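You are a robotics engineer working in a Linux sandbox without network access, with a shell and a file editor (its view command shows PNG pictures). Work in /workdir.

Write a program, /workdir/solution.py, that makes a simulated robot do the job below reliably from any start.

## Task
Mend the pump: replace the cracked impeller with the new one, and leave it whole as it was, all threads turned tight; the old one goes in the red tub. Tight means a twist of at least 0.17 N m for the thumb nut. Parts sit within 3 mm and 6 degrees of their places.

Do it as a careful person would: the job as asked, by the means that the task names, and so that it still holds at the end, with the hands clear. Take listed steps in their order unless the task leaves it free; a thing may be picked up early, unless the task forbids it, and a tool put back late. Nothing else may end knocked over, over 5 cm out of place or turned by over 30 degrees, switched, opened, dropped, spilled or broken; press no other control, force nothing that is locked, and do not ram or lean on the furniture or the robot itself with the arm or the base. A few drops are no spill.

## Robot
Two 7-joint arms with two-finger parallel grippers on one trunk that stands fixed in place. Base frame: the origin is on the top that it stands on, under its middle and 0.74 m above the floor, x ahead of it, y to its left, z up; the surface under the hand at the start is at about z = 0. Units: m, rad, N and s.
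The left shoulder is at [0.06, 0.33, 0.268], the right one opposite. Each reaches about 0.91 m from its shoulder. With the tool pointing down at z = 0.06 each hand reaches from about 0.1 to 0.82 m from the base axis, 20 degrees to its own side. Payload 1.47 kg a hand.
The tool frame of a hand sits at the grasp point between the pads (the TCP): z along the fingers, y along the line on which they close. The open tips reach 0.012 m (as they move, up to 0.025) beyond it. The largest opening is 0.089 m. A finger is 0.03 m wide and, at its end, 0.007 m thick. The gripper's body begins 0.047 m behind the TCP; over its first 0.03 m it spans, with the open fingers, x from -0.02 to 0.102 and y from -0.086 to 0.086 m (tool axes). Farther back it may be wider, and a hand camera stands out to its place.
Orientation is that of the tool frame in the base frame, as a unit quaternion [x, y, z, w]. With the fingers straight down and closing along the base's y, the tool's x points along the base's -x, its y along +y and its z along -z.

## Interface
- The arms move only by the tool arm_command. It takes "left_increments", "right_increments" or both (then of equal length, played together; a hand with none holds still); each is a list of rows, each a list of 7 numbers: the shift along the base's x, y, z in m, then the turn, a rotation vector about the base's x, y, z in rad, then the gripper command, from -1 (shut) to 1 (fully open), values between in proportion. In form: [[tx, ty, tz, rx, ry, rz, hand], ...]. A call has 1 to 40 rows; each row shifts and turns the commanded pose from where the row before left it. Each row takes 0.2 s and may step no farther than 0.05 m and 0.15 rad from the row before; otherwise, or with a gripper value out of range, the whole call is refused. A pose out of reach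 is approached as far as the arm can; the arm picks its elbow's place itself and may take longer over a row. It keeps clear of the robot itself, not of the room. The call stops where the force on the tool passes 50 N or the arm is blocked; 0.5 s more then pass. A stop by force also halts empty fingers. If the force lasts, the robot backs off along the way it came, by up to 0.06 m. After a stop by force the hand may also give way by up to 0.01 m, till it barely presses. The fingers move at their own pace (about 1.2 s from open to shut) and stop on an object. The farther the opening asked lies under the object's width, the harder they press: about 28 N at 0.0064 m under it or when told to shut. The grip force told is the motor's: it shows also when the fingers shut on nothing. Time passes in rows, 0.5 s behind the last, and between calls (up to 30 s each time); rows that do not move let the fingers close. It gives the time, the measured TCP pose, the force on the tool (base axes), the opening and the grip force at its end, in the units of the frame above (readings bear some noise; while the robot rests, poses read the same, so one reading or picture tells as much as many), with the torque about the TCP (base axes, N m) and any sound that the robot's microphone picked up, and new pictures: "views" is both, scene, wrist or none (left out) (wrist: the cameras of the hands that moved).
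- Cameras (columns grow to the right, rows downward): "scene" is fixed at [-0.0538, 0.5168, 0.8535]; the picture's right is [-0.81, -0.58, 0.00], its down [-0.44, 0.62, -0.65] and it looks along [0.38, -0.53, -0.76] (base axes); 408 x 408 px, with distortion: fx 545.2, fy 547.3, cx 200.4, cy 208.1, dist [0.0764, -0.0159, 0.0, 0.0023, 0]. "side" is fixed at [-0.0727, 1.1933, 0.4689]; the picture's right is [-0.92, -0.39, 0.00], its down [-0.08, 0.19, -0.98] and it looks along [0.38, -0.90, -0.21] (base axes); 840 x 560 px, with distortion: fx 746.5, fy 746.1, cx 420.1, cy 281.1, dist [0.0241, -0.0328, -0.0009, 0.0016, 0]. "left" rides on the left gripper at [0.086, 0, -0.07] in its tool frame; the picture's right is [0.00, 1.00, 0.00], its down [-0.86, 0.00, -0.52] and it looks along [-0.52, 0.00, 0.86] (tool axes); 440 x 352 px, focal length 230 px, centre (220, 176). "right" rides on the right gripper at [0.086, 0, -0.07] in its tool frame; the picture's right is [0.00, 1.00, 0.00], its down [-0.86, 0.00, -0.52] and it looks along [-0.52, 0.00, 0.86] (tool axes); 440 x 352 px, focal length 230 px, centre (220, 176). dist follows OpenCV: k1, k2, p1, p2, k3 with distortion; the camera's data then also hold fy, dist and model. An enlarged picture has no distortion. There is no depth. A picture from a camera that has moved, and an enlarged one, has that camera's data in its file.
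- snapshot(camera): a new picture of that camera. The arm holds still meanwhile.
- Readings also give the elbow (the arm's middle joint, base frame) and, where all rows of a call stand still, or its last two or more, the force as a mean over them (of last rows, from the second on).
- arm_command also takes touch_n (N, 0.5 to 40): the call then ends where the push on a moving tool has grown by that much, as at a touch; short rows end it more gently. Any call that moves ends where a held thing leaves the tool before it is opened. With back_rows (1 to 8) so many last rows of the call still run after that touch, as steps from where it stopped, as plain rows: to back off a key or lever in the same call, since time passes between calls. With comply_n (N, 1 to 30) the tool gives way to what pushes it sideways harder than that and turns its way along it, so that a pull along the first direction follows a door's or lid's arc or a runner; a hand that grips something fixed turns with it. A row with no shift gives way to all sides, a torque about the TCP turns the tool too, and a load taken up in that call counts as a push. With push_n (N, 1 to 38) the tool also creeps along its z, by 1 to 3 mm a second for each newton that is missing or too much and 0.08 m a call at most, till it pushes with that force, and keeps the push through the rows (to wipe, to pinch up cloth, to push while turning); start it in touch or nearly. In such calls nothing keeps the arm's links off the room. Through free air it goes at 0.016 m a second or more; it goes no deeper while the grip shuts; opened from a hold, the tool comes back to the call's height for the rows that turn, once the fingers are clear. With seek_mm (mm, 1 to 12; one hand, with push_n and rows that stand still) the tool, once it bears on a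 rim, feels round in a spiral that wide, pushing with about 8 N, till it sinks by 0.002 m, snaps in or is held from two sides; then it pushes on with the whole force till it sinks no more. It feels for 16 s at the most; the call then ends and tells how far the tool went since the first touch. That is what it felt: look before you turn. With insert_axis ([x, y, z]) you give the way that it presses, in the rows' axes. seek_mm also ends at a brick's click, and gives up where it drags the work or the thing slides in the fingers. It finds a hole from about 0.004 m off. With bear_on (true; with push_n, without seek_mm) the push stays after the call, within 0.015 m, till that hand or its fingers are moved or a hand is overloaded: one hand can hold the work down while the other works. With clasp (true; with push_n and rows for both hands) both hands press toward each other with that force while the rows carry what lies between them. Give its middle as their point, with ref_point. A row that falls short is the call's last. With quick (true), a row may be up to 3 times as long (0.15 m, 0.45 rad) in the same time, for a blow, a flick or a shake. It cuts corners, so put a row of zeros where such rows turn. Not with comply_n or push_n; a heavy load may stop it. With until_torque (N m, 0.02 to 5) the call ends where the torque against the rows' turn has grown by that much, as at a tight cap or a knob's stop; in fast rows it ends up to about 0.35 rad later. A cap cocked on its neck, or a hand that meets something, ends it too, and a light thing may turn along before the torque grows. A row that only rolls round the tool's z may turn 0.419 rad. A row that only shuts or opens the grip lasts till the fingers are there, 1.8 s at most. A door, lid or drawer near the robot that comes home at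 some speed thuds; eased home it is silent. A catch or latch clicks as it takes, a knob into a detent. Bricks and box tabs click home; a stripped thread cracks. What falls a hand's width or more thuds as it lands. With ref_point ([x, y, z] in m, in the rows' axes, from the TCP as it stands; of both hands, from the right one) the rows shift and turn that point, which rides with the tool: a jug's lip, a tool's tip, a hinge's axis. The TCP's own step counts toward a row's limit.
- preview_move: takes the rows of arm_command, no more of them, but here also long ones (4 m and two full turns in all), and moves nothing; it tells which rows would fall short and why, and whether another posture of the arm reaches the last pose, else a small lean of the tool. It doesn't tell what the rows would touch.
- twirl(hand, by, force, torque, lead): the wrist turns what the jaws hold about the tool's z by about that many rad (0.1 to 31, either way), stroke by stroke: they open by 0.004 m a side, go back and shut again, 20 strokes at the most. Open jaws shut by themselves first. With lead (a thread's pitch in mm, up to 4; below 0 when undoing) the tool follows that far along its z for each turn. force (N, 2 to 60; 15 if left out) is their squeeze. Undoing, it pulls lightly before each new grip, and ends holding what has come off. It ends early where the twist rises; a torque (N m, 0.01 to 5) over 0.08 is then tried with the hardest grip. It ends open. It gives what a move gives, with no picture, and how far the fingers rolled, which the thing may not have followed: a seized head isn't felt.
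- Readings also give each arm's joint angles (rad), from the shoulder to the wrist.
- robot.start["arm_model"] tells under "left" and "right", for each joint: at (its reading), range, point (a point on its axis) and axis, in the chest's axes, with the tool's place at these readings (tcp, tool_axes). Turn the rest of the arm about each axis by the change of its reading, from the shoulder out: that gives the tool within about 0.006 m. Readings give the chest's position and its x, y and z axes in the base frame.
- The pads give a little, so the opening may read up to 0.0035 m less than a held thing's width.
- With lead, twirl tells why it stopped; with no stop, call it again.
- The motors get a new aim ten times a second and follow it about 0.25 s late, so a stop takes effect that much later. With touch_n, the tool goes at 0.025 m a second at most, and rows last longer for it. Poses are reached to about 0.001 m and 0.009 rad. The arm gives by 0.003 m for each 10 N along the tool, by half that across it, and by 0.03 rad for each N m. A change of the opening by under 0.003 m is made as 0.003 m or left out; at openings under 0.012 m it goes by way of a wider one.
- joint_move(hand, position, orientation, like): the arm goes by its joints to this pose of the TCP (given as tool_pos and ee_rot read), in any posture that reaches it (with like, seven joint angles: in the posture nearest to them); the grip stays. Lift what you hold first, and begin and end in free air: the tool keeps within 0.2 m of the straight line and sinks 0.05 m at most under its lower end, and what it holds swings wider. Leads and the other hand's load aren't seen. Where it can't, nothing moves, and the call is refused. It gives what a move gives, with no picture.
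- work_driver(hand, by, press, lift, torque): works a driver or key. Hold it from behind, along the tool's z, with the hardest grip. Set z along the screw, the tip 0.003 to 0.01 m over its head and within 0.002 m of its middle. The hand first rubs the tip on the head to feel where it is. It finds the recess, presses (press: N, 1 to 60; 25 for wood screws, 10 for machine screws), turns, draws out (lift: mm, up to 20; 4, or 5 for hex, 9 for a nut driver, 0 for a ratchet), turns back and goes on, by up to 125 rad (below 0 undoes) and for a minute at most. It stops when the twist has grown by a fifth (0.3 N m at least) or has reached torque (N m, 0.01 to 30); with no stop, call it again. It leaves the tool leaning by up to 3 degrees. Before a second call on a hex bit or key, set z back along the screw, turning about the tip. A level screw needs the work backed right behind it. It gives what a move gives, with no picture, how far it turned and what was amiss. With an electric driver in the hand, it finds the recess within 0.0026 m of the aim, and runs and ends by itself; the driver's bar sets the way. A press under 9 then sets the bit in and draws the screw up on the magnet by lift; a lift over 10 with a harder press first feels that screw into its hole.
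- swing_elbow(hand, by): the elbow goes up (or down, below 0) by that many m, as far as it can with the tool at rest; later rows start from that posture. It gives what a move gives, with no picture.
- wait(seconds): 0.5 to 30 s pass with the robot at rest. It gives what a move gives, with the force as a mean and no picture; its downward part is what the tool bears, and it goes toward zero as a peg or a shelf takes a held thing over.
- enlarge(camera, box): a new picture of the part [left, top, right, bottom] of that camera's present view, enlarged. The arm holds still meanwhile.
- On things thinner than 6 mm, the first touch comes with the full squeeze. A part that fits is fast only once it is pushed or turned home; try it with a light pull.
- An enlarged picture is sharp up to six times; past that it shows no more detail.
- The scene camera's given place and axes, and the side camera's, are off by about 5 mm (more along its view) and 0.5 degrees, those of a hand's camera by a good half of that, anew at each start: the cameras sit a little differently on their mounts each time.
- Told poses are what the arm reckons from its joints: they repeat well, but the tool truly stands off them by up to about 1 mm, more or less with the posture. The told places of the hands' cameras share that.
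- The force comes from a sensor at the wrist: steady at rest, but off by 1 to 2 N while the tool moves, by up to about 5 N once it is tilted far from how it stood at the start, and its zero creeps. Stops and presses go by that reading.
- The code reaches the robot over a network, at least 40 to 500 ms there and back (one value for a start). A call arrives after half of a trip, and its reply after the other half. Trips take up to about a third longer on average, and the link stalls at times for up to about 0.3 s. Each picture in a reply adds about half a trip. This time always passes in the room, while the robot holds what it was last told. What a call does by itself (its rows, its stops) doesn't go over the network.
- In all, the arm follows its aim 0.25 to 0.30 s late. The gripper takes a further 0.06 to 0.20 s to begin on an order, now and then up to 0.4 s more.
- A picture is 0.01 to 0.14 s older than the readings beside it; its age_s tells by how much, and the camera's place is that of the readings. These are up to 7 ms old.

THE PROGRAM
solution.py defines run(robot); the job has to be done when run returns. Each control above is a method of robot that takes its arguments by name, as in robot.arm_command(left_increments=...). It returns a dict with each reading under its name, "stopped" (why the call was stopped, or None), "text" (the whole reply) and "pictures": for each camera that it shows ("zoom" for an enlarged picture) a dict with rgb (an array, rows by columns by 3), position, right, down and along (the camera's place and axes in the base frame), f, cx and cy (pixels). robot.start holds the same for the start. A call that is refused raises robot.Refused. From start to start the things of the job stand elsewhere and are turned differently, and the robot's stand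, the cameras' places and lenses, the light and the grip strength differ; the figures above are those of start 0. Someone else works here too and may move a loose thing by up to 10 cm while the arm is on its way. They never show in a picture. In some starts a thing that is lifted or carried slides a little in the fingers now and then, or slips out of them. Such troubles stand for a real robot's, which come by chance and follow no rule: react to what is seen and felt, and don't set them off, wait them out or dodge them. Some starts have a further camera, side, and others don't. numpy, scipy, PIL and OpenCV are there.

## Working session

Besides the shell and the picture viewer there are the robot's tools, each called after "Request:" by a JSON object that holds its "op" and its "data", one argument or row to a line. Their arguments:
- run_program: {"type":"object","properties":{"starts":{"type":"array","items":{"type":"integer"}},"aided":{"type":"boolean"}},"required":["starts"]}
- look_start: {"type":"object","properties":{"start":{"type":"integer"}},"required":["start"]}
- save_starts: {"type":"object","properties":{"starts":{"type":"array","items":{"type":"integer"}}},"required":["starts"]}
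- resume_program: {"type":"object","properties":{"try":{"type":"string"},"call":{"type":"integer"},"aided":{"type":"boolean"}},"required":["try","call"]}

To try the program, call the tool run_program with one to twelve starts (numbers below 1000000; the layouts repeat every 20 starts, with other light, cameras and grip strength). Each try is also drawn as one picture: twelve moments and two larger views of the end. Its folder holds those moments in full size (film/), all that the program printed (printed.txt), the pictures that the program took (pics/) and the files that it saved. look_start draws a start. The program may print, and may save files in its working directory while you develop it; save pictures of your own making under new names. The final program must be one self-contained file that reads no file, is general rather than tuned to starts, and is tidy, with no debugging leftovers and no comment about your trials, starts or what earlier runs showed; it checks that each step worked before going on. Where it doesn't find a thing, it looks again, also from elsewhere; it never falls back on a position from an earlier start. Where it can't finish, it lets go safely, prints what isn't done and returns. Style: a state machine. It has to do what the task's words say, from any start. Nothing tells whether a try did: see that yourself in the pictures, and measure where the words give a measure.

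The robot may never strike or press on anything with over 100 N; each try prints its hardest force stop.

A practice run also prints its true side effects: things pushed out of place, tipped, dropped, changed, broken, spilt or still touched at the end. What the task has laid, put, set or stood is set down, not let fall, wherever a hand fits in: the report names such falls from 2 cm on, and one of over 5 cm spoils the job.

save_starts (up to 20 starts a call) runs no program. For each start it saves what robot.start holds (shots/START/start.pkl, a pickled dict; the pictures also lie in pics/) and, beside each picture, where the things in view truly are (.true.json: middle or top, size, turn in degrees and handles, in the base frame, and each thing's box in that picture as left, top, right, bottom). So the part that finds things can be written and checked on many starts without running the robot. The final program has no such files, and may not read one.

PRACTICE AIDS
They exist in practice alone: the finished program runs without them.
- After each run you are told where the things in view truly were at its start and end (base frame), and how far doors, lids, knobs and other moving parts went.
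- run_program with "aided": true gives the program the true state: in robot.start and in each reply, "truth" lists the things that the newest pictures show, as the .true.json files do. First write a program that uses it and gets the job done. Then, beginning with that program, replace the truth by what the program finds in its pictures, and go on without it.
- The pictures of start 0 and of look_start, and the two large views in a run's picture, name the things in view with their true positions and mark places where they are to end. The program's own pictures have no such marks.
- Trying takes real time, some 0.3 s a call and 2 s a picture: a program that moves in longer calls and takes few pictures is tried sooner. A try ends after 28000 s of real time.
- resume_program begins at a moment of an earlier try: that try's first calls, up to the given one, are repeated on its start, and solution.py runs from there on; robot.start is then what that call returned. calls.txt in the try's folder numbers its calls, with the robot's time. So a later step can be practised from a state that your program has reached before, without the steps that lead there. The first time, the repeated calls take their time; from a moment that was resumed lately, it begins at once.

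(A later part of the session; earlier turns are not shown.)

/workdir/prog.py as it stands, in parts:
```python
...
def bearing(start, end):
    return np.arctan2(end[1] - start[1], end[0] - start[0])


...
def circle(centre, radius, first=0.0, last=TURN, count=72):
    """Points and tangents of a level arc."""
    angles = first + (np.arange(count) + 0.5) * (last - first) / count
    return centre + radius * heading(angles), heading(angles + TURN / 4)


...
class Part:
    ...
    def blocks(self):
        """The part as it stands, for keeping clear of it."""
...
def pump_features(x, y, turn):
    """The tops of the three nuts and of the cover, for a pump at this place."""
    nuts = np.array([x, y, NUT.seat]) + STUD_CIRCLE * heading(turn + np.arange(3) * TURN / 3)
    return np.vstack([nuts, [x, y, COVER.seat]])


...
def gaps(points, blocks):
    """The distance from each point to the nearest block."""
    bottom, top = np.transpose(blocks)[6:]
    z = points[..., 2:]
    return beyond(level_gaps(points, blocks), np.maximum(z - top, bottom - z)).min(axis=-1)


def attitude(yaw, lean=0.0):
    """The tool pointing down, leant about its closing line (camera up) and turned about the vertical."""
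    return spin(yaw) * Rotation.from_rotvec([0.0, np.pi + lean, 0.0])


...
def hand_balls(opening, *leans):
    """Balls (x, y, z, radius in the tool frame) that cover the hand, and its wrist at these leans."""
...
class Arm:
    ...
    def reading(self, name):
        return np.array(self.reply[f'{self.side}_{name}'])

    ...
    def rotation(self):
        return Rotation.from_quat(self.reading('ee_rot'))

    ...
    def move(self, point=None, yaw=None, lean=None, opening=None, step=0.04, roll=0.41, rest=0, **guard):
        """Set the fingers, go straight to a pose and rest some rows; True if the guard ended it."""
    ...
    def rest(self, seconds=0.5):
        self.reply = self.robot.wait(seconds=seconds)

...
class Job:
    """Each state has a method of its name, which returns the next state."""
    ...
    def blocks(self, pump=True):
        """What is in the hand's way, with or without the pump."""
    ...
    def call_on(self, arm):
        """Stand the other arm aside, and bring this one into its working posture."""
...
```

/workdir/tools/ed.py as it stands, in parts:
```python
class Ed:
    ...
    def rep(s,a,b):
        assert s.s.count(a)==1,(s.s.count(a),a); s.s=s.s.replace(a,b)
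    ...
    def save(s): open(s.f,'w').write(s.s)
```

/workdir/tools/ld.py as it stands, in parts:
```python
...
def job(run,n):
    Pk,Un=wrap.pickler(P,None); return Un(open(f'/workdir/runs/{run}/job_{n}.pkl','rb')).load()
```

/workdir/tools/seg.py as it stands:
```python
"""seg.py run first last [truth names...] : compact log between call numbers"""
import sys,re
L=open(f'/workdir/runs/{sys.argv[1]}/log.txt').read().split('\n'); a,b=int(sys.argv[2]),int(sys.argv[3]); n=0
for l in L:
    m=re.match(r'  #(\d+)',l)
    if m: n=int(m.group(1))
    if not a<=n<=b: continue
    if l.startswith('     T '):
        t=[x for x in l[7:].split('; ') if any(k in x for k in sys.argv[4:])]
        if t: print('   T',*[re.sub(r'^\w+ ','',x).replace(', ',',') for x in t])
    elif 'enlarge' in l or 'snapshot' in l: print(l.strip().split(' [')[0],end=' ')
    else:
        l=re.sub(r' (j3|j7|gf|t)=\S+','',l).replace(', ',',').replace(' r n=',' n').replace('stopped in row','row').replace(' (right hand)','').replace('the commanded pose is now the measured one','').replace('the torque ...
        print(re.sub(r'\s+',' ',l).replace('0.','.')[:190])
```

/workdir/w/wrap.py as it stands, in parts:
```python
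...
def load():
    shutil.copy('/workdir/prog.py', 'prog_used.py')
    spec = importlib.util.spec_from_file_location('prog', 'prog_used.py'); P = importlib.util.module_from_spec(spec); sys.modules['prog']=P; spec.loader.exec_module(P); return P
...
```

```bash
cd /workdir && python3 tools/seg.py 045_start10 495 700 nut | cut -c1-200 | grep -v "^   T" | head -150
```

```text
#496 snapshot    T nut [0.226,-0.04,0.009] y18 t0 nut [0.14,-0.05,0.009] y86 t0 nut [0.271,-0.12,0.009] y-35 t0
 #498 n28 d=[47.3,-55.1,.0],-3.79 p=[.2802,-.081,.25] yaw=2.392 F=[-.2,-.3,-.1] Tz=.0 o=.0886 
 #499 n2 d=[.0,.0,-45.0],.00 p=[.2792,-.0806,.2053] yaw=2.396 F=[-.1,-.3,-.1] Tz=.01 o=.0886 
#501 enlarge    T nut [0.226,-0.04,0.009] y18 t0 nut [0.14,-0.05,0.009] y86 t0 nut [0.271,-0.12,0.009] y-35 t0
 #502 n0 d=[.0,.0,.0],.00 p=[.2797,-.0801,.2052] yaw=2.396 F=[.1,-.4,-.3] Tz=.01 o=.0886 right hand out of reach,approached as far as the arm can: row 1
 #504 n27 d=[-8.0,.0,.0],3.70 p=[.1996,-.08,.2053] yaw=-.184 F=[-.2,-.1,-.1] Tz=.01 o=.0886 
#506 enlarge    T nut [0.226,-0.04,0.009] y18 t0 nut [0.14,-0.05,0.009] y86 t0 nut [0.271,-0.12,0.009] y-35 t0
 #508 n15 d=[4.0,12.0,.0],-2.09 p=[.2398,.04,.2053] yaw=-2.281 F=[.0,-.2,-.1] Tz=.0 o=.0886 
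#510 enlarge    T nut [0.226,-0.04,0.009] y18 t0 nut [0.14,-0.05,0.009] y86 t0 nut [0.271,-0.12,0.009] y-35 t0
 LIE NUT #510 n=3 mid=[ .227 -.039 .009] vote=[ 1. -. -.] tilt=2 s=.43 truth thumb nut err=[ .8 .8 -.3] tilt=0 4s
STATE PICK_UP thumb nut 1 #510
 #512 n4 d=[-13.6,-79.2,.0],-.39 p=[.226,-.0399,.205] yaw=-2.669 F=[.0,-.6,-.3] Tz=.0 o=.0315 
 #513 n4 d=[.0,.0,-135.0],.00 p=[.2257,-.0397,.0703] yaw=-2.669 F=[-.1,-.2,.0] Tz=.01 o=.0315 
#515 enlarge    T nut [0.226,-0.04,0.009] y18 t0 nut [0.14,-0.05,0.009] y86 t0 nut [0.271,-0.12,0.009] y-35 t0
 fit NUT [ .2268 -.0397 .018 ] d=[ .4 -.5] s=.64
 #516 n1 d=[.4,-.5,.0],.00 p=[.2265,-.0398,.0703] yaw=-2.669 F=[-.2,-.2,.2] Tz=.01 o=.0315 
 #517 n8 d=[.0,.0,-4.0],.00 p=[.2266,-.0399,.0302] yaw=-2.669 F=[-.2,-.1,.0] Tz=.0 o=.0315 
#519 enlarge    T nut [0.226,-0.04,0.009] y18 t0 nut [0.14,-0.05,0.009] y86 t0 nut [0.271,-0.12,0.009] y-35 t0
 fit NUT [ .2262 -.0394 .018 ] d=[-.6 .3] s=.71
 #520 n1 d=[-.6,.3,.0],.00 p=[.2266,-.0398,.0305] yaw=-2.669 F=[-.1,-.2,-.2] Tz=.0 o=.0315 
 #521 n1 d=[-.3,.3,-.3],.00 p=[.2258,-.0395,.0304] yaw=-2.669 F=[-.2,-.3,.0] Tz=.0 o=.0315 
 #522 n1 d=[.3,.1,-.3],.00 p=[.2261,-.0389,.0298] yaw=-2.669 F=[.0,-.6,.2] Tz=.0 o=.0315 
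 #523 n2 d=[.0,.0,.0],.00 p=[.2258,-.0391,.0299] yaw=-2.669 F=[.1,-.7,.1] Tz=.01 o=.0248 
#525 enlarge    T nut [0.226,-0.039,0.009] y18 t0 nut [0.14,-0.05,0.009] y86 t0 nut [0.271,-0.12,0.009] y-35 t0
 fit NUT [ .2258 -.039 .018 ] d=[-.4 .4] s=.67
 #526 n2 d=[.0,.0,4.0],.00 p=[.2259,-.0396,.0698] yaw=-2.669 F=[-.3,-.3,-.6] Tz=.01 o=.0248 
STATE FIT thumb nut 1 #526
 #528 n2 d=[.0,.0,29.8],.00 p=[.226,-.0387,.0997] yaw=-2.669 F=[-.2,-.2,-.3] Tz=.0 o=.0196 
 #529 n5 d=[8.9,24.6,.0],.60 p=[.2262,-.0386,.0997] yaw=-2.661 F=[-.1,-.2,-.2] Tz=.0 o=.0 row 1: the held thing left the tool; 
SAY FIT: the thumb nut 1 has slipped out of the hand
STATE RECOVER thumb nut 1 #529
 #530 n0 d=[.0,.0,.0],.00 p=[.2262,-.0386,.0997] yaw=-2.661 F=[-.1,-.4,-.1] Tz=.0 o=.0 
 #532 n4 d=[.0,.0,4.0],.00 p=[.2262,-.039,.1397] yaw=-2.661 F=[-.1,-.5,-.4] Tz=.0 o=.0 
STATE SEARCH thumb nut 1 #532
 #534 n3 d=[.0,.0,11.3],.00 p=[.2261,-.039,.2502] yaw=-2.661 F=[-.2,-.3,-.1] Tz=.0 o=.0 
 #535 n1 d=[.0,.0,.0],.00 p=[.226,-.0389,.2501] yaw=-2.661 F=[-.2,-.4,-.1] Tz=.0 o=.0889 
#537 snapshot    T nut [0.231,-0.017,0.012] y99 t90 nut [0.14,-0.05,0.009] y86 t0 nut [0.271,-0.12,0.009] y-35 t0
 #539 n6 d=[-26.2,78.6,.0],.76 p=[.2003,.0404,.2497] yaw=-1.902 F=[-.2,-.2,-.2] Tz=.01 o=.0889 
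 #540 n2 d=[.0,.0,-45.0],.00 p=[.2,.04,.205] yaw=-1.906 F=[.1,-.4,.2] Tz=-.01 o=.0889 
#542 enlarge    T nut [0.231,-0.017,0.012] y99 t90 nut [0.14,-0.05,0.009] y86 t0 nut [0.271,-0.12,0.009] y-35 t0
 #544 n15 d=[.0,-12.0,.0],2.00 p=[.2001,-.0803,.2043] yaw=.098 F=[-.2,-.3,-.3] Tz=.0 o=.0889 
#546 enlarge    T nut [0.231,-0.017,0.012] y99 t90 nut [0.14,-0.05,0.009] y86 t0 nut [0.271,-0.12,0.009] y-35 t0
 #548 n23 d=[8.0,.0,.0],-3.16 p=[.2801,-.0801,.2045] yaw=-3.072 F=[.0,-.3,-.2] Tz=.0 o=.0889 
#550 enlarge    T nut [0.231,-0.017,0.012] y99 t90 nut [0.14,-0.05,0.009] y86 t0 nut [0.271,-0.12,0.009] y-35 t0
 LIE NUT #550 n=3 mid=[ .231 -.017 .011] vote=[ 2. -1. -.] tilt=95 s=.40 truth thumb nut err=[ .4 .3 -.6] tilt=90 4s
STATE RETRIEVE thumb nut 1 #550
 #552 n4 d=[-6.6,62.0,.0],.04 p=[.2192,-.0185,.2046] yaw=-3.038 F=[.0,-.3,-.1] Tz=.0 o=.0409 
 #553 n2 d=[.0,.0,.0],.00 p=[.2193,-.018,.2057] yaw=-3.035 F=[-.5,-.8,-.4] Tz=.04 o=.0409 
 #554 n4 d=[.0,.0,-136.5],.00 p=[.2188,-.0179,.068] yaw=-3.037 F=[-.3,-.8,-.3] Tz=.03 o=.0409 
 GRIP right #554 cost=1.22 yaw=-3.04 lean=15>55 w=25-25 tcp=[ .23 -.017 .03 ]
 #555 n14 d=[1.3,1.1,-38.6],.00 p=[.2225,-.0178,.057] yaw=-3.032 F=[-.8,-3.9,3.2] Tz=.16 o=.0409 row 6: touch; 
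SAY RETRIEVE: a finger met something at the thumb nut 1
STATE RECOVER thumb nut 1 #555
 #556 n0 d=[.0,.0,.0],.00 p=[.2225,-.0178,.0571] yaw=-3.032 F=[-.8,-4.1,3.1] Tz=.15 o=.0409 
 #558 n4 d=[.0,.0,4.0],.00 p=[.2224,-.0182,.0974] yaw=-3.035 F=[.3,-.7,-.3] Tz=.03 o=.0409 
 #559 n0 d=[.0,.0,.0],.00 p=[.2224,-.0182,.0977] yaw=-3.035 F=[-.2,-.6,-.7] Tz=.02 o=.0409 right hand out of reach,approached as far as the arm can: row 1
STATE SEARCH thumb nut 1 #559
 #561 n4 d=[.0,.0,153.0],.00 p=[.2221,-.0181,.2509] yaw=-3.033 F=[-.3,-1.1,-.5] Tz=.04 o=.0409 
 #562 n3 d=[.0,.0,.0],.00 p=[.2232,-.0177,.2508] yaw=-3.031 F=[-.3,-.2,.1] Tz=.0 o=.0889 
 #563 n9 d=[17.8,1.9,.0],1.18 p=[.2398,-.0159,.2499] yaw=-1.855 F=[-.2,-.3,-.3] Tz=.0 o=.0889 
#565 snapshot    T nut [0.231,-0.017,0.012] y99 t90 nut [0.14,-0.05,0.009] y86 t0 nut [0.271,-0.12,0.009] y-35 t0
 #567 n17 d=[-4.3,-64.2,.0],2.30 p=[.1997,-.0801,.2501] yaw=.452 F=[-.2,-.4,-.3] Tz=.0 o=.0889 
 #568 n2 d=[.0,.0,-45.0],.00 p=[.1998,-.0799,.2056] yaw=.448 F=[-.1,-.4,-.1] Tz=.01 o=.0889 
#570 enlarge    T nut [0.231,-0.017,0.012] y99 t90 nut [0.14,-0.05,0.009] y86 t0 nut [0.271,-0.12,0.009] y-35 t0
 #572 n27 d=[8.0,.0,.0],-3.70 p=[.2796,-.08,.2054] yaw=3.031 F=[-.1,-.4,-.2] Tz=.0 o=.0889 
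#574 enlarge    T nut [0.231,-0.017,0.012] y99 t90 nut [0.14,-0.05,0.009] y86 t0 nut [0.271,-0.12,0.009] y-35 t0
 #576 n15 d=[-8.0,12.0,.0],1.97 p=[.1998,.0396,.2057] yaw=-1.277 F=[-.1,-.2,-.1] Tz=.0 o=.0889 
#578 enlarge    T nut [0.231,-0.017,0.012] y99 t90 nut [0.14,-0.05,0.009] y86 t0 nut [0.271,-0.12,0.009] y-35 t0
 LIE NUT #578 n=3 mid=[ .232 -.017 .012] vote=[ 2. -1. -.] tilt=90 s=.43 truth thumb nut err=[ .7 .2 -.5] tilt=90 4s
STATE RETRIEVE thumb nut 1 #578
 #580 n12 d=[19.5,-58.7,.0],1.44 p=[.2195,-.0193,.2053] yaw=.156 F=[-.1,-.2,-.2] Tz=.01 o=.0413 
 #581 n2 d=[.0,.0,.0],.00 p=[.219,-.0191,.2058] yaw=.153 F=[.0,-.3,-.1] Tz=.01 o=.0413 
 #582 n4 d=[.0,.0,-134.5],.00 p=[.2193,-.0184,.0712] yaw=.153 F=[-.1,-.5,-.1] Tz=.02 o=.0413 
 GRIP right #582 cost=1.28 yaw=.15 lean=-12>-40 w=25-25 tcp=[ .228 -.017 .031]
 #583 n14 d=[8.2,1.2,-39.1],.00 p=[.2219,-.019,.0576] yaw=.156 F=[.3,-.9,.6] Tz=.02 o=.0413 row 7: touch; 
SAY RETRIEVE: a finger met something at the thumb nut 1
STATE RECOVER thumb nut 1 #583
 #584 n0 d=[.0,.0,.0],.00 p=[.2225,-.0185,.058] yaw=.158 F=[-.6,-2.1,.9] Tz=.1 o=.0413 
 #586 n4 d=[.0,.0,4.0],.00 p=[.222,-.0185,.0981] yaw=.156 F=[-.2,-.6,-.4] Tz=.02 o=.0413 
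STATE SEARCH thumb nut 1 #586
 #588 n4 d=[.0,.0,152.3],.00 p=[.2222,-.0187,.2497] yaw=.153 F=[.2,-.5,.0] Tz=.02 o=.0413 
 #589 n3 d=[.0,.0,.0],.00 p=[.2219,-.0183,.25] yaw=.156 F=[-.1,-.2,-.1] Tz=.0 o=.0889 
 #590 n9 d=[18.4,2.9,.0],-1.17 p=[.2404,-.0159,.2497] yaw=-1.022 F=[.1,-.1,-.1] Tz=.0 o=.0889 
#592 snapshot    T nut [0.231,-0.017,0.012] y99 t90 nut [0.14,-0.05,0.009] y86 t0 nut [0.271,-0.12,0.009] y-35 t0
 #594 n16 d=[39.4,15.4,.0],-2.12 p=[.2803,-.0002,.25] yaw=3.138 F=[.0,-.2,-.1] Tz=.0 o=.0889 
 #595 n2 d=[.0,.0,-45.0],.00 p=[.2798,-.0006,.2046] yaw=-3.142 F=[-.1,-.3,.1] Tz=.0 o=.0889 
#597 enlarge    T nut [0.231,-0.017,0.012] y99 t90 nut [0.14,-0.05,0.009] y86 t0 nut [0.271,-0.12,0.009] y-35 t0
 #599 n16 d=[-8.0,4.0,.0],2.10 p=[.1998,.0398,.2047] yaw=-1.037 F=[.0,.0,-.1] Tz=.0 o=.0889 
#601 enlarge    T nut [0.231,-0.017,0.012] y99 t90 nut [0.14,-0.05,0.009] y86 t0 nut [0.271,-0.12,0.009] y-35 t0
 #603 n26 d=[.0,-12.0,.0],-3.64 p=[.2001,-.0801,.2049] yaw=1.613 F=[-.1,-.1,-.3] Tz=.0 o=.0889 
#605 enlarge    T nut [0.231,-0.017,0.012] y99 t90 nut [0.14,-0.05,0.009] y86 t0 nut [0.271,-0.12,0.009] y-35 t0
 LIE NUT #605 n=3 mid=[ .232 -.017 .011] vote=[ 4. -. -.] tilt=88 s=.38 truth thumb nut err=[ .7 .1 -.8] tilt=90 3s
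STATE RETRIEVE thumb nut 1 #605
 #607 n3 d=[31.5,63.1,.0],.10 p=[.2316,-.0164,.2044] yaw=1.708 F=[.2,-.2,.2] Tz=-.01 o=.0336 
 #608 n4 d=[.0,.0,-135.5],.00 p=[.2315,-.0173,.0691] yaw=1.708 F=[.0,-.2,-.1] Tz=.0 o=.0336 
 GRIP right #608 cost=1.58 yaw=-4.57 lean=0>-5 w=18-18 tcp=[ .232 -.017 .029]
 #609 n14 d=[.0,.0,-4.0],.00 p=[.2313,-.0173,.0288] yaw=1.708 F=[.0,-.2,.2] Tz=.0 o=.0336 
 #610 n2 d=[.0,.0,.0],.00 p=[.2313,-.0172,.0288] yaw=1.708 F=[.0,-.2,.2] Tz=.0 o=.0178 
 #611 n2 d=[.0,.0,8.0],.00 p=[.2316,-.0175,.0369] yaw=1.708 F=[.0,-.2,-.7] Tz=-.01 o=.0178 
 #612 n8 d=[.0,.0,4.0],.00 p=[.2313,-.017,.0774] yaw=1.708 F=[.0,-.2,-.5] Tz=-.01 o=.0178 
STATE SET_ASIDE thumb nut 1 #612
 #614 n1 d=[.0,.0,7.7],.00 p=[.2313,-.0172,.0856] yaw=1.708 F=[-.1,-.1,-.8] Tz=-.01 o=.0178 
 #615 n3 d=[-11.5,-43.1,.0],-.00 p=[.2202,-.06,.0847] yaw=1.708 F=[-.2,-.2,-.6] Tz=.0 o=.0178 
 #616 n1 d=[.0,.0,.0],.00 p=[.2201,-.06,.0852] yaw=1.708 F=[.0,-.4,-.4] Tz=-.01 o=.0178 
 #617 n1 d=[.0,.0,-5.1],.00 p=[.22,-.0599,.0798] yaw=1.707 F=[-.3,-.2,-.4] Tz=-.01 o=.0178 
 #618 n8 d=[.0,.0,-38.0],.00 p=[.2198,-.06,.0421] yaw=1.708 F=[.2,-.2,-.2] Tz=.0 o=.0178 
 #619 n24 d=[.0,.0,-47.0],.00 p=[.2193,-.0603,.0293] yaw=1.707 F=[-.2,-.5,-.6] Tz=.0 o=.0178 row 9: touch; 
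 #620 n4 d=[.0,.0,.0],.00 p=[.2194,-.0602,.0292] yaw=1.707 F=[.0,-.1,-.1] Tz=-.01 o=.0336 
 #621 n3 d=[.0,.0,4.0],.00 p=[.2196,-.0601,.0693] yaw=1.708 F=[.1,-.2,-.3] Tz=-.02 o=.0336 
 #623 n8 d=[.0,.0,31.7],.00 p=[.2202,-.0611,.3801] yaw=1.708 F=[.1,-.1,-.4] Tz=-.01 o=.0336 
 #624 n1 d=[.0,.0,.0],.00 p=[.2205,-.06,.38] yaw=1.708 F=[.2,.3,.3] Tz=.01 o=.0336 
 #625 n7 d=[14.0,-22.0,.0],-.92 p=[.3597,-.279,.3798] yaw=.788 F=[-.1,-.2,.2] Tz=-.01 o=.0336 
 #626 l n=0 d=[.0,.0,.0],.00 p=[.3004,.5002,.42] yaw=-.004 F=[-.3,.4,.6] Tz=.01 o=.0889 
 #627 n0 d=[.0,.0,.0],.00 p=[.2995,-.0002,.4198] yaw=-.004 F=[.1,-.1,.0] Tz=.0 o=.0336 
STATE SEARCH thumb nut 1 #627
 #629 n4 d=[-71.5,-57.4,.0],-.00 p=[.2281,-.0581,.4198] yaw=-.004 F=[-.1,-.1,.0] Tz=.0 o=.0889 
 #630 n5 d=[.0,.0,-17.0],.00 p=[.2286,-.058,.2494] yaw=-.004 F=[.1,-.1,.0] Tz=-.01 o=.0889 
#632 snapshot    T nut [0.219,-0.058,0.012] y98 t90 nut [0.14,-0.05,0.009] y86 t0 nut [0.271,-0.12,0.009] y-35 t0
 #634 n6 d=[-68.5,17.4,.0],-.72 p=[.1598,-.0405,.2497] yaw=-.728 F=[.2,-.3,-.3] Tz=-.01 o=.0889 
 #635 n2 d=[.0,.0,-45.0],.00 p=[.1596,-.0401,.205] yaw=-.724 F=[.2,-.7,.1] Tz=.0 o=.0889 
#637 enlarge    T nut [0.219,-0.058,0.012] y98 t90 nut [0.14,-0.05,0.009] y86 t0 nut [0.271,-0.12,0.009] y-35 t0
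 #639 n11 d=[12.0,-4.0,.0],-1.46 p=[.2805,-.0799,.2053] yaw=-2.195 F=[.4,.0,.4] Tz=.0 o=.0889 
#641 enlarge    T nut [0.219,-0.058,0.012] y98 t90 nut [0.14,-0.05,0.009] y86 t0 nut [0.271,-0.12,0.009] y-35 t0
 #643 n19 d=[-8.0,-4.0,.0],-2.55 p=[.2001,-.1197,.2049] yaw=1.545 F=[.1,.0,-.1] Tz=-.01 o=.0889 
#645 enlarge    T nut [0.219,-0.058,0.012] y98 t90 nut [0.14,-0.05,0.009] y86 t0 nut [0.271,-0.12,0.009] y-35 t0
 LIE NUT #645 n=3 mid=[ .22 -.058 .011] vote=[3. . .] tilt=89 s=.39 truth thumb nut err=[ .7 .4 -1.2] tilt=90 3s
STATE RETRIEVE thumb nut 1 #645
 #647 n14 d=[46.6,65.6,.0],1.72 p=[.2466,-.0543,.2051] yaw=-3.023 F=[.2,-.2,.0] Tz=-.01 o=.0413 
 #648 n4 d=[.0,.0,.0],.00 p=[.2468,-.0547,.2056] yaw=-3.024 F=[-.3,.4,.1] Tz=.01 o=.0413 
 #649 n4 d=[.0,.0,-138.2],.00 p=[.2468,-.0546,.0667] yaw=-3.027 F=[.0,.6,.1] Tz=.04 o=.0413 
 GRIP right #649 cost=.49 yaw=-3.02 lean=-25>55 w=25-25 tcp=[ .23 -.056 .031]
 #650 n14 d=[-16.8,-2.0,-36.2],.00 p=[.2296,-.0569,.0308] yaw=-3.027 F=[-.1,.2,.1] Tz=.01 o=.0413 
 #651 n2 d=[.0,.0,.0],.00 p=[.2298,-.0569,.031] yaw=-3.027 F=[.0,.2,.2] Tz=.01 o=.0231 
 #652 n2 d=[.0,.0,8.0],.00 p=[.2297,-.0568,.0392] yaw=-3.029 F=[-.1,.3,-.3] Tz=.01 o=.0231 
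 #653 n8 d=[16.8,2.0,36.3],.00 p=[.2446,-.0552,.0718] yaw=-3.029 F=[.2,-.1,.1] Tz=-.02 o=.0 row 8: the held thing left the tool; 
SAY RETRIEVE: the thumb nut 1 has slipped out of the hand
STATE RECOVER thumb nut 1 #653
 #654 n0 d=[.0,.0,.0],.00 p=[.2447,-.0551,.0716] yaw=-3.027 F=[-.1,.0,-.1] Tz=-.02 o=.0 
 #656 n4 d=[.0,.0,4.0],.00 p=[.2444,-.0549,.1116] yaw=-3.029 F=[-.5,.0,-.1] Tz=-.01 o=.0 
 #657 n0 d=[.0,.0,.0],.00 p=[.2445,-.0547,.1119] yaw=-3.027 F=[-.2,.1,-.1] Tz=-.01 o=.0 right hand out of reach,approached as far as the arm can: row 1
STATE SEARCH thumb nut 1 #657
 #659 n4 d=[.0,.0,138.2],.00 p=[.2441,-.0551,.2503] yaw=-3.029 F=[-.2,.4,.1] Tz=.01 o=.0 
 #660 n5 d=[.0,.0,.0],.00 p=[.2449,-.0549,.2504] yaw=-3.027 F=[.2,-.6,-.1] Tz=-.01 o=.0889 
 #661 n1 d=[.1,.1,.0],.00 p=[.2448,-.0549,.2504] yaw=-3.027 F=[.3,-.4,.0] Tz=-.01 o=.0889 
#663 snapshot  #664 n0 d=[.0,.0,.0],.00 p=[.245,-.055,.2499] yaw=-3.027 F=[.1,-.3,-.1] Tz=-.01 o=.0889 right hand out of reach,approached as far as the arm can: row 1
 #666 n13 d=[-44.7,-64.9,.0],-1.73 p=[.2003,-.12,.2506] yaw=1.531 F=[.0,-.2,-.1] Tz=.0 o=.0889 
 #667 n2 d=[.0,.0,-45.0],.00 p=[.2002,-.1199,.2042] yaw=1.531 F=[.2,-.4,-.4] Tz=.0 o=.0889 
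#669 enlarge  #671 n19 d=[.0,8.0,.0],2.56 p=[.2001,-.0392,.2051] yaw=-2.199 F=[.2,-.3,-.1] Tz=.0 o=.0889 
#673 enlarge  #675 n15 d=[-8.0,-4.0,.0],2.09 p=[.1198,-.0802,.205] yaw=-.100 F=[.2,.0,-.2] Tz=-.01 o=.0889 
#677 enlarge  LIE NUT #677 n=3 mid=[ .162 -.063 .008] vote=[ 1. -. -2.] tilt=177 s=.37 3s
```

```bash
cd /workdir && cat tools/ld.py; ls runs/045_start10/job_* | tr '\n' ' '; grep MOUNT runs/045_start10/log.txt | cut -c1-400; grep -n "#555 \|#583 \|#584 \|#556 " runs/045_start10/log.txt | cut -c1-250; ls runs/045_start10/film
```

```text
import sys,pickle; sys.path[:0]=['/workdir','/workdir/w']
import numpy as np, prog as P, wrap
def job(run,n):
    Pk,Un=wrap.pickler(P,None); return Un(open(f'/workdir/runs/{run}/job_{n}.pkl','rb')).load()
runs/045_start10/job_1017.pkl runs/045_start10/job_1055.pkl runs/045_start10/job_1117.pkl runs/045_start10/job_113.pkl runs/045_start10/job_1247.pkl runs/045_start10/job_125.pkl runs/045_start10/job_165.pkl runs/045_start10/job_178.pkl runs/045_start10/job_203.pkl runs/045_start10/job_215.pkl runs/045_start10/job_233.pkl runs/045_start10/job_243.pkl runs/045_start10/job_26.pkl runs/045_start10/job_262.pkl runs/045_start10/job_282.pkl runs/045_start10/job_301.pkl runs/045_start10/job_319.pkl runs/045_start10/job_332.pkl runs/045_start10/job_368.pkl runs/045_start10/job_402.pkl runs/045_start10/job_423.pkl runs/045_start10/job_464.pkl runs/045_start10/job_484.pkl runs/045_start10/job_491.pkl runs/045_start10/job_526.pkl runs/045_start10/job_532.pkl runs/045_start10/job_559.pkl runs/045_start10/job_586.pkl runs/045_start10/job_612.pkl runs/045_start10/job_627.pkl runs/045_start10/job_64.pkl runs/045_start10/job_657.pkl runs/045_start10/job_685.pkl runs/045_start10/job_713.pkl runs/045_start10/job_743.pkl runs/045_start10/job_76.pkl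 runs/045_start10/job_760.pkl runs/045_start10/job_786.pkl runs/045_start10/job_802.pkl runs/045_start10/job_837.pkl runs/045_start10/job_855.pkl runs/045_start10/job_893.pkl runs/045_start10/job_916.pkl runs/045_start10/job_942.pkl runs/045_start10/job_975.pkl runs/045_start10/job_998.pkl      MOUNT [-0.0016208917356732766, -0.002000357766881664, -0.0013242693806691836, 0.0025172496786068713, 0.004816405677354943, 0.0028695614439278373] [ 0.2243  0.1001 -0.0003]
781:  #555 r t=782 n=14 d=[10.3, 1.1, -38.6],0.00 p=[0.2225, -0.0178, 0.057] yaw=-3.032 F=[-0.8, -3.9, 3.2] Tz=0.16 o=0.0409 gf=0.2 j3=0.993 j7=1.34 stopped in row 6 (right hand): touch; 
783:STATE RECOVER thumb nut 1 #555 t=782
784:  #556 r t=786 n=0 d=[0.0, 0.0, 0.0],0.00 p=[0.2225, -0.0178, 0.0571] yaw=-3.032 F=[-0.8, -4.1, 3.1] Tz=0.15 o=0.0409 gf=0.0 j3=0.993 j7=1.34 
809:  #583 r t=829 n=14 d=[8.2, 1.2, -39.1],0.00 p=[0.2219, -0.019, 0.0576] yaw=0.156 F=[0.3, -0.9, 0.6] Tz=0.02 o=0.0413 gf=0.1 j3=0.12 j7=-1.766 stopped in row 7 (right hand): touch; 
811:STATE RECOVER thumb nut 1 #583 t=829
812:  #584 r t=833 n=0 d=[0.0, 0.0, 0.0],0.00 p=[0.2225, -0.0185, 0.058] yaw=0.158 F=[-0.6, -2.1, 0.9] Tz=0.1 o=0.0413 gf=0.1 j3=0.12 j7=-1.768 
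00_0s.png
01_49s.png
02_110s.png
03_179s.png
04_288s.png
05_440s.png
06_673s.png
07_829s.png
08_1026s.png
09_1263s.png
10_1553s.png
11_1862s.png
```

```bash
cd /workdir && cat > /tmp/a.py <<'E'
import sys; sys.path.insert(0,'/workdir/tools')
import ld, numpy as np, prog as P
np.set_printoptions(precision=4,suppress=True,linewidth=200)
j=ld.job('045_start10',559)
B=j.blocks()
print(P.pump_features(*j.bench.pump))
for tcp,yaw,lean in (([.2225,-.0178,.057],-3.032,np.radians(15)),([.2219,-.019,.0576],.156,np.radians(-12))):
    balls=P.hand_balls(.041,lean); c=np.array(tcp)+P.attitude(yaw,lean).apply(balls[:,:3])
    g=np.array([P.gaps(c,[b])-balls[:,3] for b in B])
    for k in np.argsort(g.ravel())[:4]:
        bi,ki=np.unravel_index(k,g.shape); print(round(g[bi,ki],4),np.array(B[bi]),balls[ki],c[ki])
    print()
E
python3 /tmp/a.py
```

```text
[[0.2763 0.1001 0.119 ]
 [0.1983 0.1452 0.119 ]
 [0.1982 0.0551 0.119 ]
 [0.2243 0.1001 0.139 ]]
0.0056 [0.1982 0.0551 0.     0.     0.     0.012  0.075  0.101 ] [ 0.     -0.0405 -0.06    0.021 ] [0.2026 0.0208 0.115 ]
0.0096 [0.1982 0.0551 0.     0.     0.     0.004  0.075  0.116 ] [ 0.     -0.0405 -0.06    0.021 ] [0.2026 0.0208 0.115 ]
0.0119 [ 0.2392  0.0481 -0.0003  0.      0.0075  0.011   0.065   0.09  ] [ 0.     -0.0325 -0.035   0.017 ] [0.2099 0.0135 0.0908]
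0.0142 [0.1982 0.0551 0.     0.     0.     0.012  0.075  0.101 ] [ 0.     -0.0325 -0.035   0.017 ] [0.2099 0.0135 0.0908]

0.0078 [0.1982 0.0551 0.     0.     0.     0.012  0.075  0.101 ] [ 0.      0.0405 -0.06    0.021 ] [0.2033 0.0191 0.1163]
0.0114 [0.1982 0.0551 0.     0.     0.     0.004  0.075  0.116 ] [ 0.      0.0405 -0.06    0.021 ] [0.2033 0.0191 0.1163]
0.0132 [ 0.2392  0.0481 -0.0003  0.      0.0075  0.011   0.065   0.09  ] [ 0.      0.0325 -0.035   0.017 ] [0.2097 0.012  0.0918]
0.0156 [0.1982 0.0551 0.     0.     0.     0.012  0.075  0.101 ] [ 0.      0.0325 -0.035   0.017 ] [0.2097 0.012  0.0918]
```

View /workdir/runs/045_start10/film/07_829s.png

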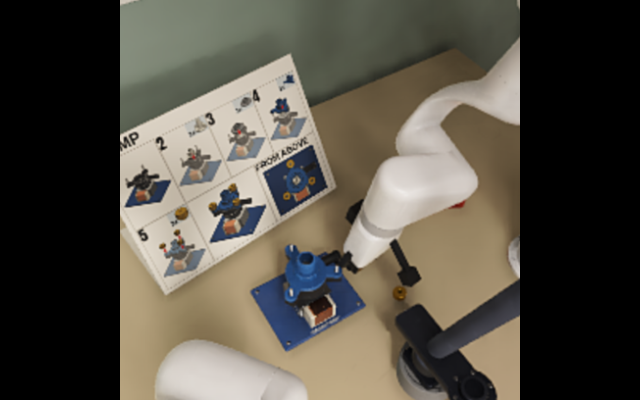

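```bash
cd /workdir && cat > solution.py <<'E'
import sys; sys.path[:0]=['/workdir','/workdir/w']
import numpy as np, cv2, pickle
import prog as P
def run(robot):
    j=P.Job(robot); j.call_on(j.right); a=j.right
    a.move(np.array([.30,-.05,.30]))
    side=robot.start['pictures']['side']
    out=[]
    for k,(yaw,ops) in enumerate(((-.40,(.089,.06,.041,.025,.0)),(-.40+np.pi/2,(.041,)))):
        b=P.bearing(side['position'],a.tcp)
        a.move(yaw=b-k*np.pi/2)
        for o in ops:
            a.move(opening=o,rest=4); a.rest()
            ax=np.array([side[n] for n in ('right','down','along')]); l=ax@(a.tcp+[0,0,.07]-side['position'])
            u,v=side['cx']+side['f']*l[0]/l[2],side['cy']+side['f']*l[1]/l[2]
            z=robot.enlarge(camera='side',box=[int(u-105),int(v-70),int(u+105),int(v+70)])['pictures']['zoom']
            out.append(dict(z=z,tcp=a.tcp,q=a.rotation.as_quat(),o=float(a.reading('opening'))))
    pickle.dump(out,open('hand.pkl','wb'))
E
```

```text
(no output)
```

Request:
{"op": "run_program", "data": {
  "starts": [0],
  "aided": true
}}

```text
start 0: the program ran to its end; ended at 29 s after 23 calls; force stops 0; side effects: none; picture: runs/046_start0/film.png
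truly, at the start (base frame, m): new impeller middle [0.412, 0.152, 0.018], turned -110.0 degrees; inlet plate middle [0.274, 0.15, 0.097], turned -90.0 degrees; pump cover middle [0.287, 0.15, 0.116], turned -90.0 degrees; thumb nut middle [0.326, 0.15, 0.11], turned -90.0 degrees; thumb nut middle [0.248, 0.195, 0.11], turned -90.0 degrees; thumb nut middle [0.248, 0.105, 0.11], turned -90.0 degrees; red tub top [0.382, -0.046, 0.004], turned 92.0 degrees; red tub middle [0.382, -0.046, 0.018], turned 92.0 degrees; leaflet middle [0.603, 0.16, 0.133], turned -90.0 degrees
truly, at the end (base frame, m): new impeller middle [0.412, 0.152, 0.018], turned -110.0 degrees; inlet plate middle [0.274, 0.15, 0.097], turned -90.0 degrees; pump cover middle [0.287, 0.15, 0.116], turned -90.0 degrees; thumb nut middle [0.326, 0.15, 0.11], turned -90.0 degrees; thumb nut middle [0.248, 0.195, 0.11], turned -90.0 degrees; thumb nut middle [0.248, 0.105, 0.11], turned -90.0 degrees; red tub top [0.382, -0.046, 0.004], turned 92.0 degrees; red tub middle [0.382, -0.046, 0.018], turned 92.0 degrees; leaflet middle [0.603, 0.16, 0.133], turned -90.0 degrees
```

```bash
cd /workdir && cat > /tmp/a.py <<'E'
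import sys,pickle; sys.path.insert(0,'/workdir')
import numpy as np, cv2, prog as P
from scipy.spatial.transform import Rotation as R
D=pickle.load(open('runs/046_start0/hand.pkl','rb')); T=[]
for n,d in enumerate(D):
    z=d['z']; ax=np.array([z[k] for k in ('right','down','along')]); rot=R.from_quat(d['q'])
    # rectify to the tool's y-z plane (or x-z)
    S=2500; ys=(np.arange(500)-250)/S; zs=(np.arange(500)-400)/S
    Y,Z=np.meshgrid(ys,zs); L=np.dstack([0*Y,Y,Z]) if n<5 else np.dstack([Y+.03,0*Y,Z])
    W=d['tcp']+rot.apply(L.reshape(-1,3)); l=(W-z['position'])@ax.T
    m=np.column_stack([z['cx']+z['f']*l[:,0]/l[:,2],z['cy']+z['f']*l[:,1]/l[:,2]]).reshape(500,500,2).astype(np.float32)
    im=cv2.remap(np.asarray(z['rgb']),m,None,cv2.INTER_LINEAR); im=(255*(im/255.)**.6).astype(np.uint8)[...,::-1].copy()
    for b in P.hand_balls(d['o']):
        cv2.circle(im,(int(250+S*(b[1] if n<5 else b[0]-.03)),int(400+S*b[2])),int(S*b[3]),(0,0,255),1)
    cv2.putText(im,str(d['o']),(5,20),0,.6,(0,0,0),2); T.append(im)
cv2.imwrite('/tmp/m.png',np.vstack([np.hstack(T[:3]),np.hstack(T[3:])]))
E
python3 /tmp/a.py
```

```text
(no output)
```

View /tmp/m.png

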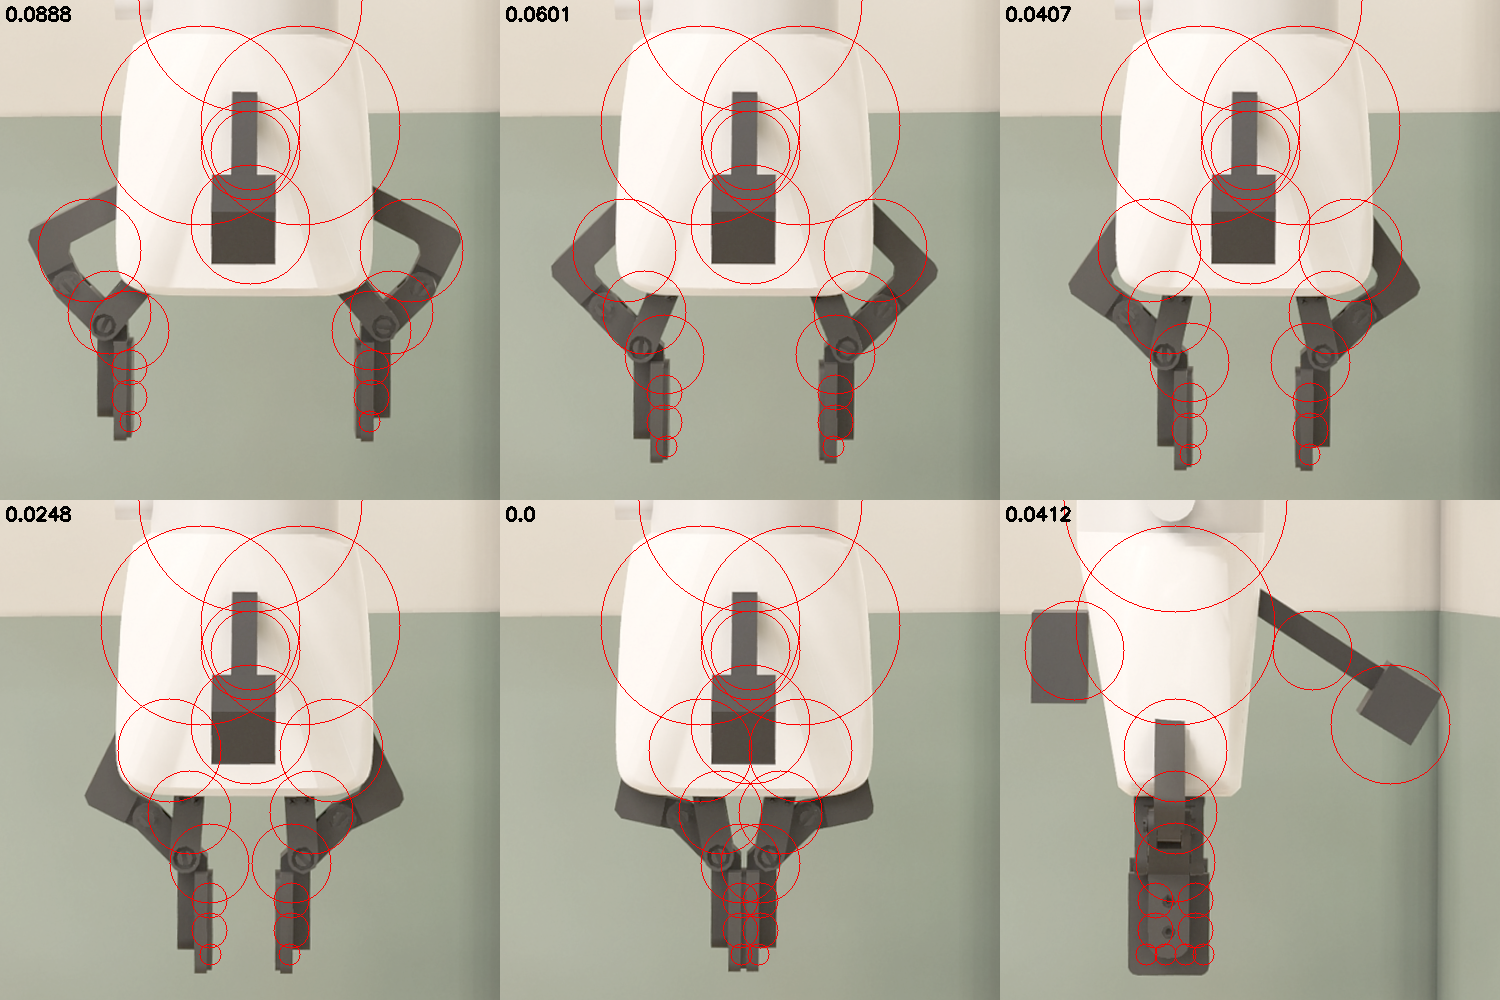

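```bash
cd /workdir && cat tools/ed.py && python3 - <<'E'
import sys; sys.path.insert(0,'tools')
from ed import Ed
e=Ed()
e.rep("""    finger += [(x, half + 0.004, tip - back, 0.0075) for x in (-0.008, 0.008) for back in (0.013, 0.025)]
    finger += [(0, half + 0.004, tip - 0.04, 0.016), (0, half + 0.012, -0.035, 0.017),
               (0, half + 0.02, -0.06, 0.021), (0, 0.02, -0.11, 0.04)]
    body = [(-0.04, 0, -0.10, 0.02), (0, 0, -0.16, 0.045), (0, 0, -0.22, 0.05), (0, 0, -0.29, 0.06),
            (0.086, 0, -0.07, 0.024), (0.055, 0, -0.10, 0.016)]
    return np.vstack([finger, np.multiply(finger, [1, -1, 1, 1]), body, *map(wrist_ball, leans)])
""","""    finger += [(x, half + 0.007, tip - back, 0.008) for x in (-0.0075, 0.0075) for back in (0.016, 0.028)]
    links = [(0, half + 0.005, tip - 0.044, 0.016), (0, half + 0.02, tip - 0.064, 0.014),
             (0, 0.044 + 0.39 * opening, tip - 0.068 - 0.15 * opening, 0.011)]
    side = finger + links + [(0, 0.031, -0.066, 0.025), (0, 0.02, -0.11, 0.04)]
    middle = [(-0.04, 0, -0.10, 0.02), (0, 0, -0.16, 0.045), (0, 0, -0.22, 0.05), (0, 0, -0.29, 0.06),
              (0.086, 0, -0.07, 0.024), (0.055, 0, -0.10, 0.016)]
    return np.vstack([side, np.multiply(side, [1, -1, 1, 1]), middle, *map(wrist_ball, leans)])
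""")
e.rep("TROUBLES_ALLOWED = 25","TROUBLES_ALLOWED = 40")
e.save()
E
sed -i 's/ys=(np.arange(500)-250)\/S; zs=(np.arange(500)-400)\/S/ys=(np.arange(500)-255.5)\/S; zs=(np.arange(500)-390)\/S/' /tmp/a.py; python3 /tmp/a.py; python3 -c "
import cv2; i=cv2.imread('/tmp/m.png'); cv2.imwrite('/tmp/m.png',cv2.resize(i,None,fx=.7,fy=.7,interpolation=cv2.INTER_AREA))"
```

```text
class Ed:
    def __init__(s,f='/workdir/prog.py'): s.f=f; s.s=open(f).read()
    def rep(s,a,b):
        assert s.s.count(a)==1,(s.s.count(a),a); s.s=s.s.replace(a,b)
    def between(s,a,b,new):
        assert s.s.count(a)==1,(s.s.count(a),a)
        i=s.s.index(a); j=s.s.index(b,i+1); s.s=s.s[:i]+new+s.s[j:]
    def method(s,name,new):
        import re
        m=re.search(r'    def %s\(self.*?(?=\n    def |\n    @|\n    # ----|\n\n\S)'%name,s.s,re.S); assert m,name
        s.s=s.s[:m.start()]+new.rstrip('\n')+('\n' if m.group(0).endswith('\n') else '')+s.s[m.end():]
    def save(s): open(s.f,'w').write(s.s)
```

View /tmp/m.png

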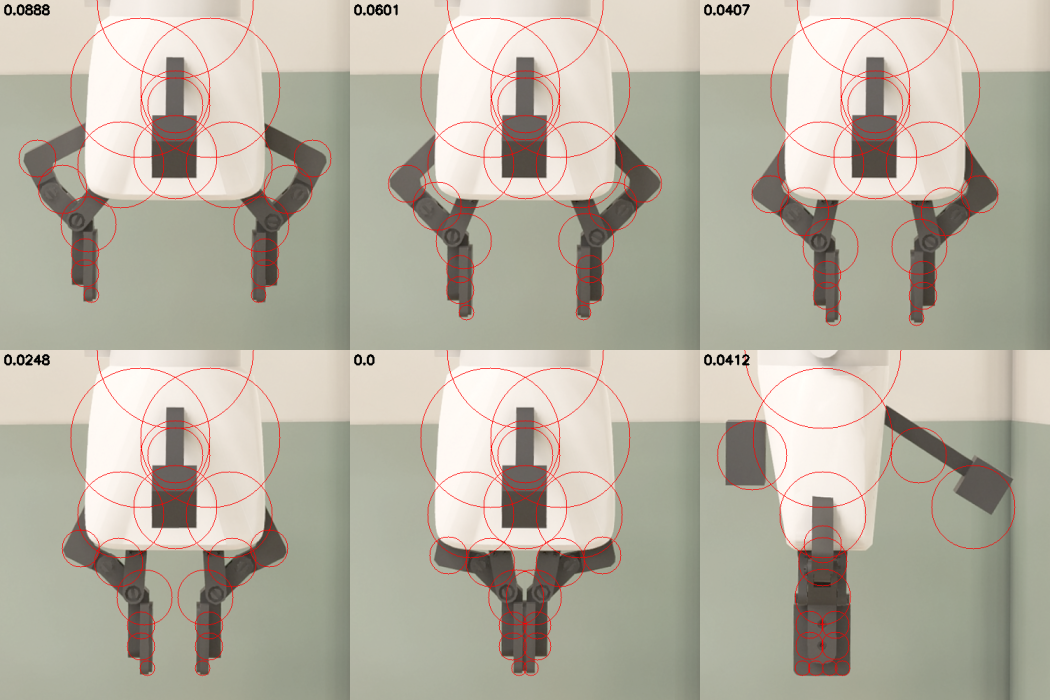

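```bash
cd /workdir && cp w/sol_wrap.py solution.py && cat solution.py
```

```text
import sys; sys.path.insert(0,'/workdir/w')
import wrap
def run(robot): wrap.run(robot)
```

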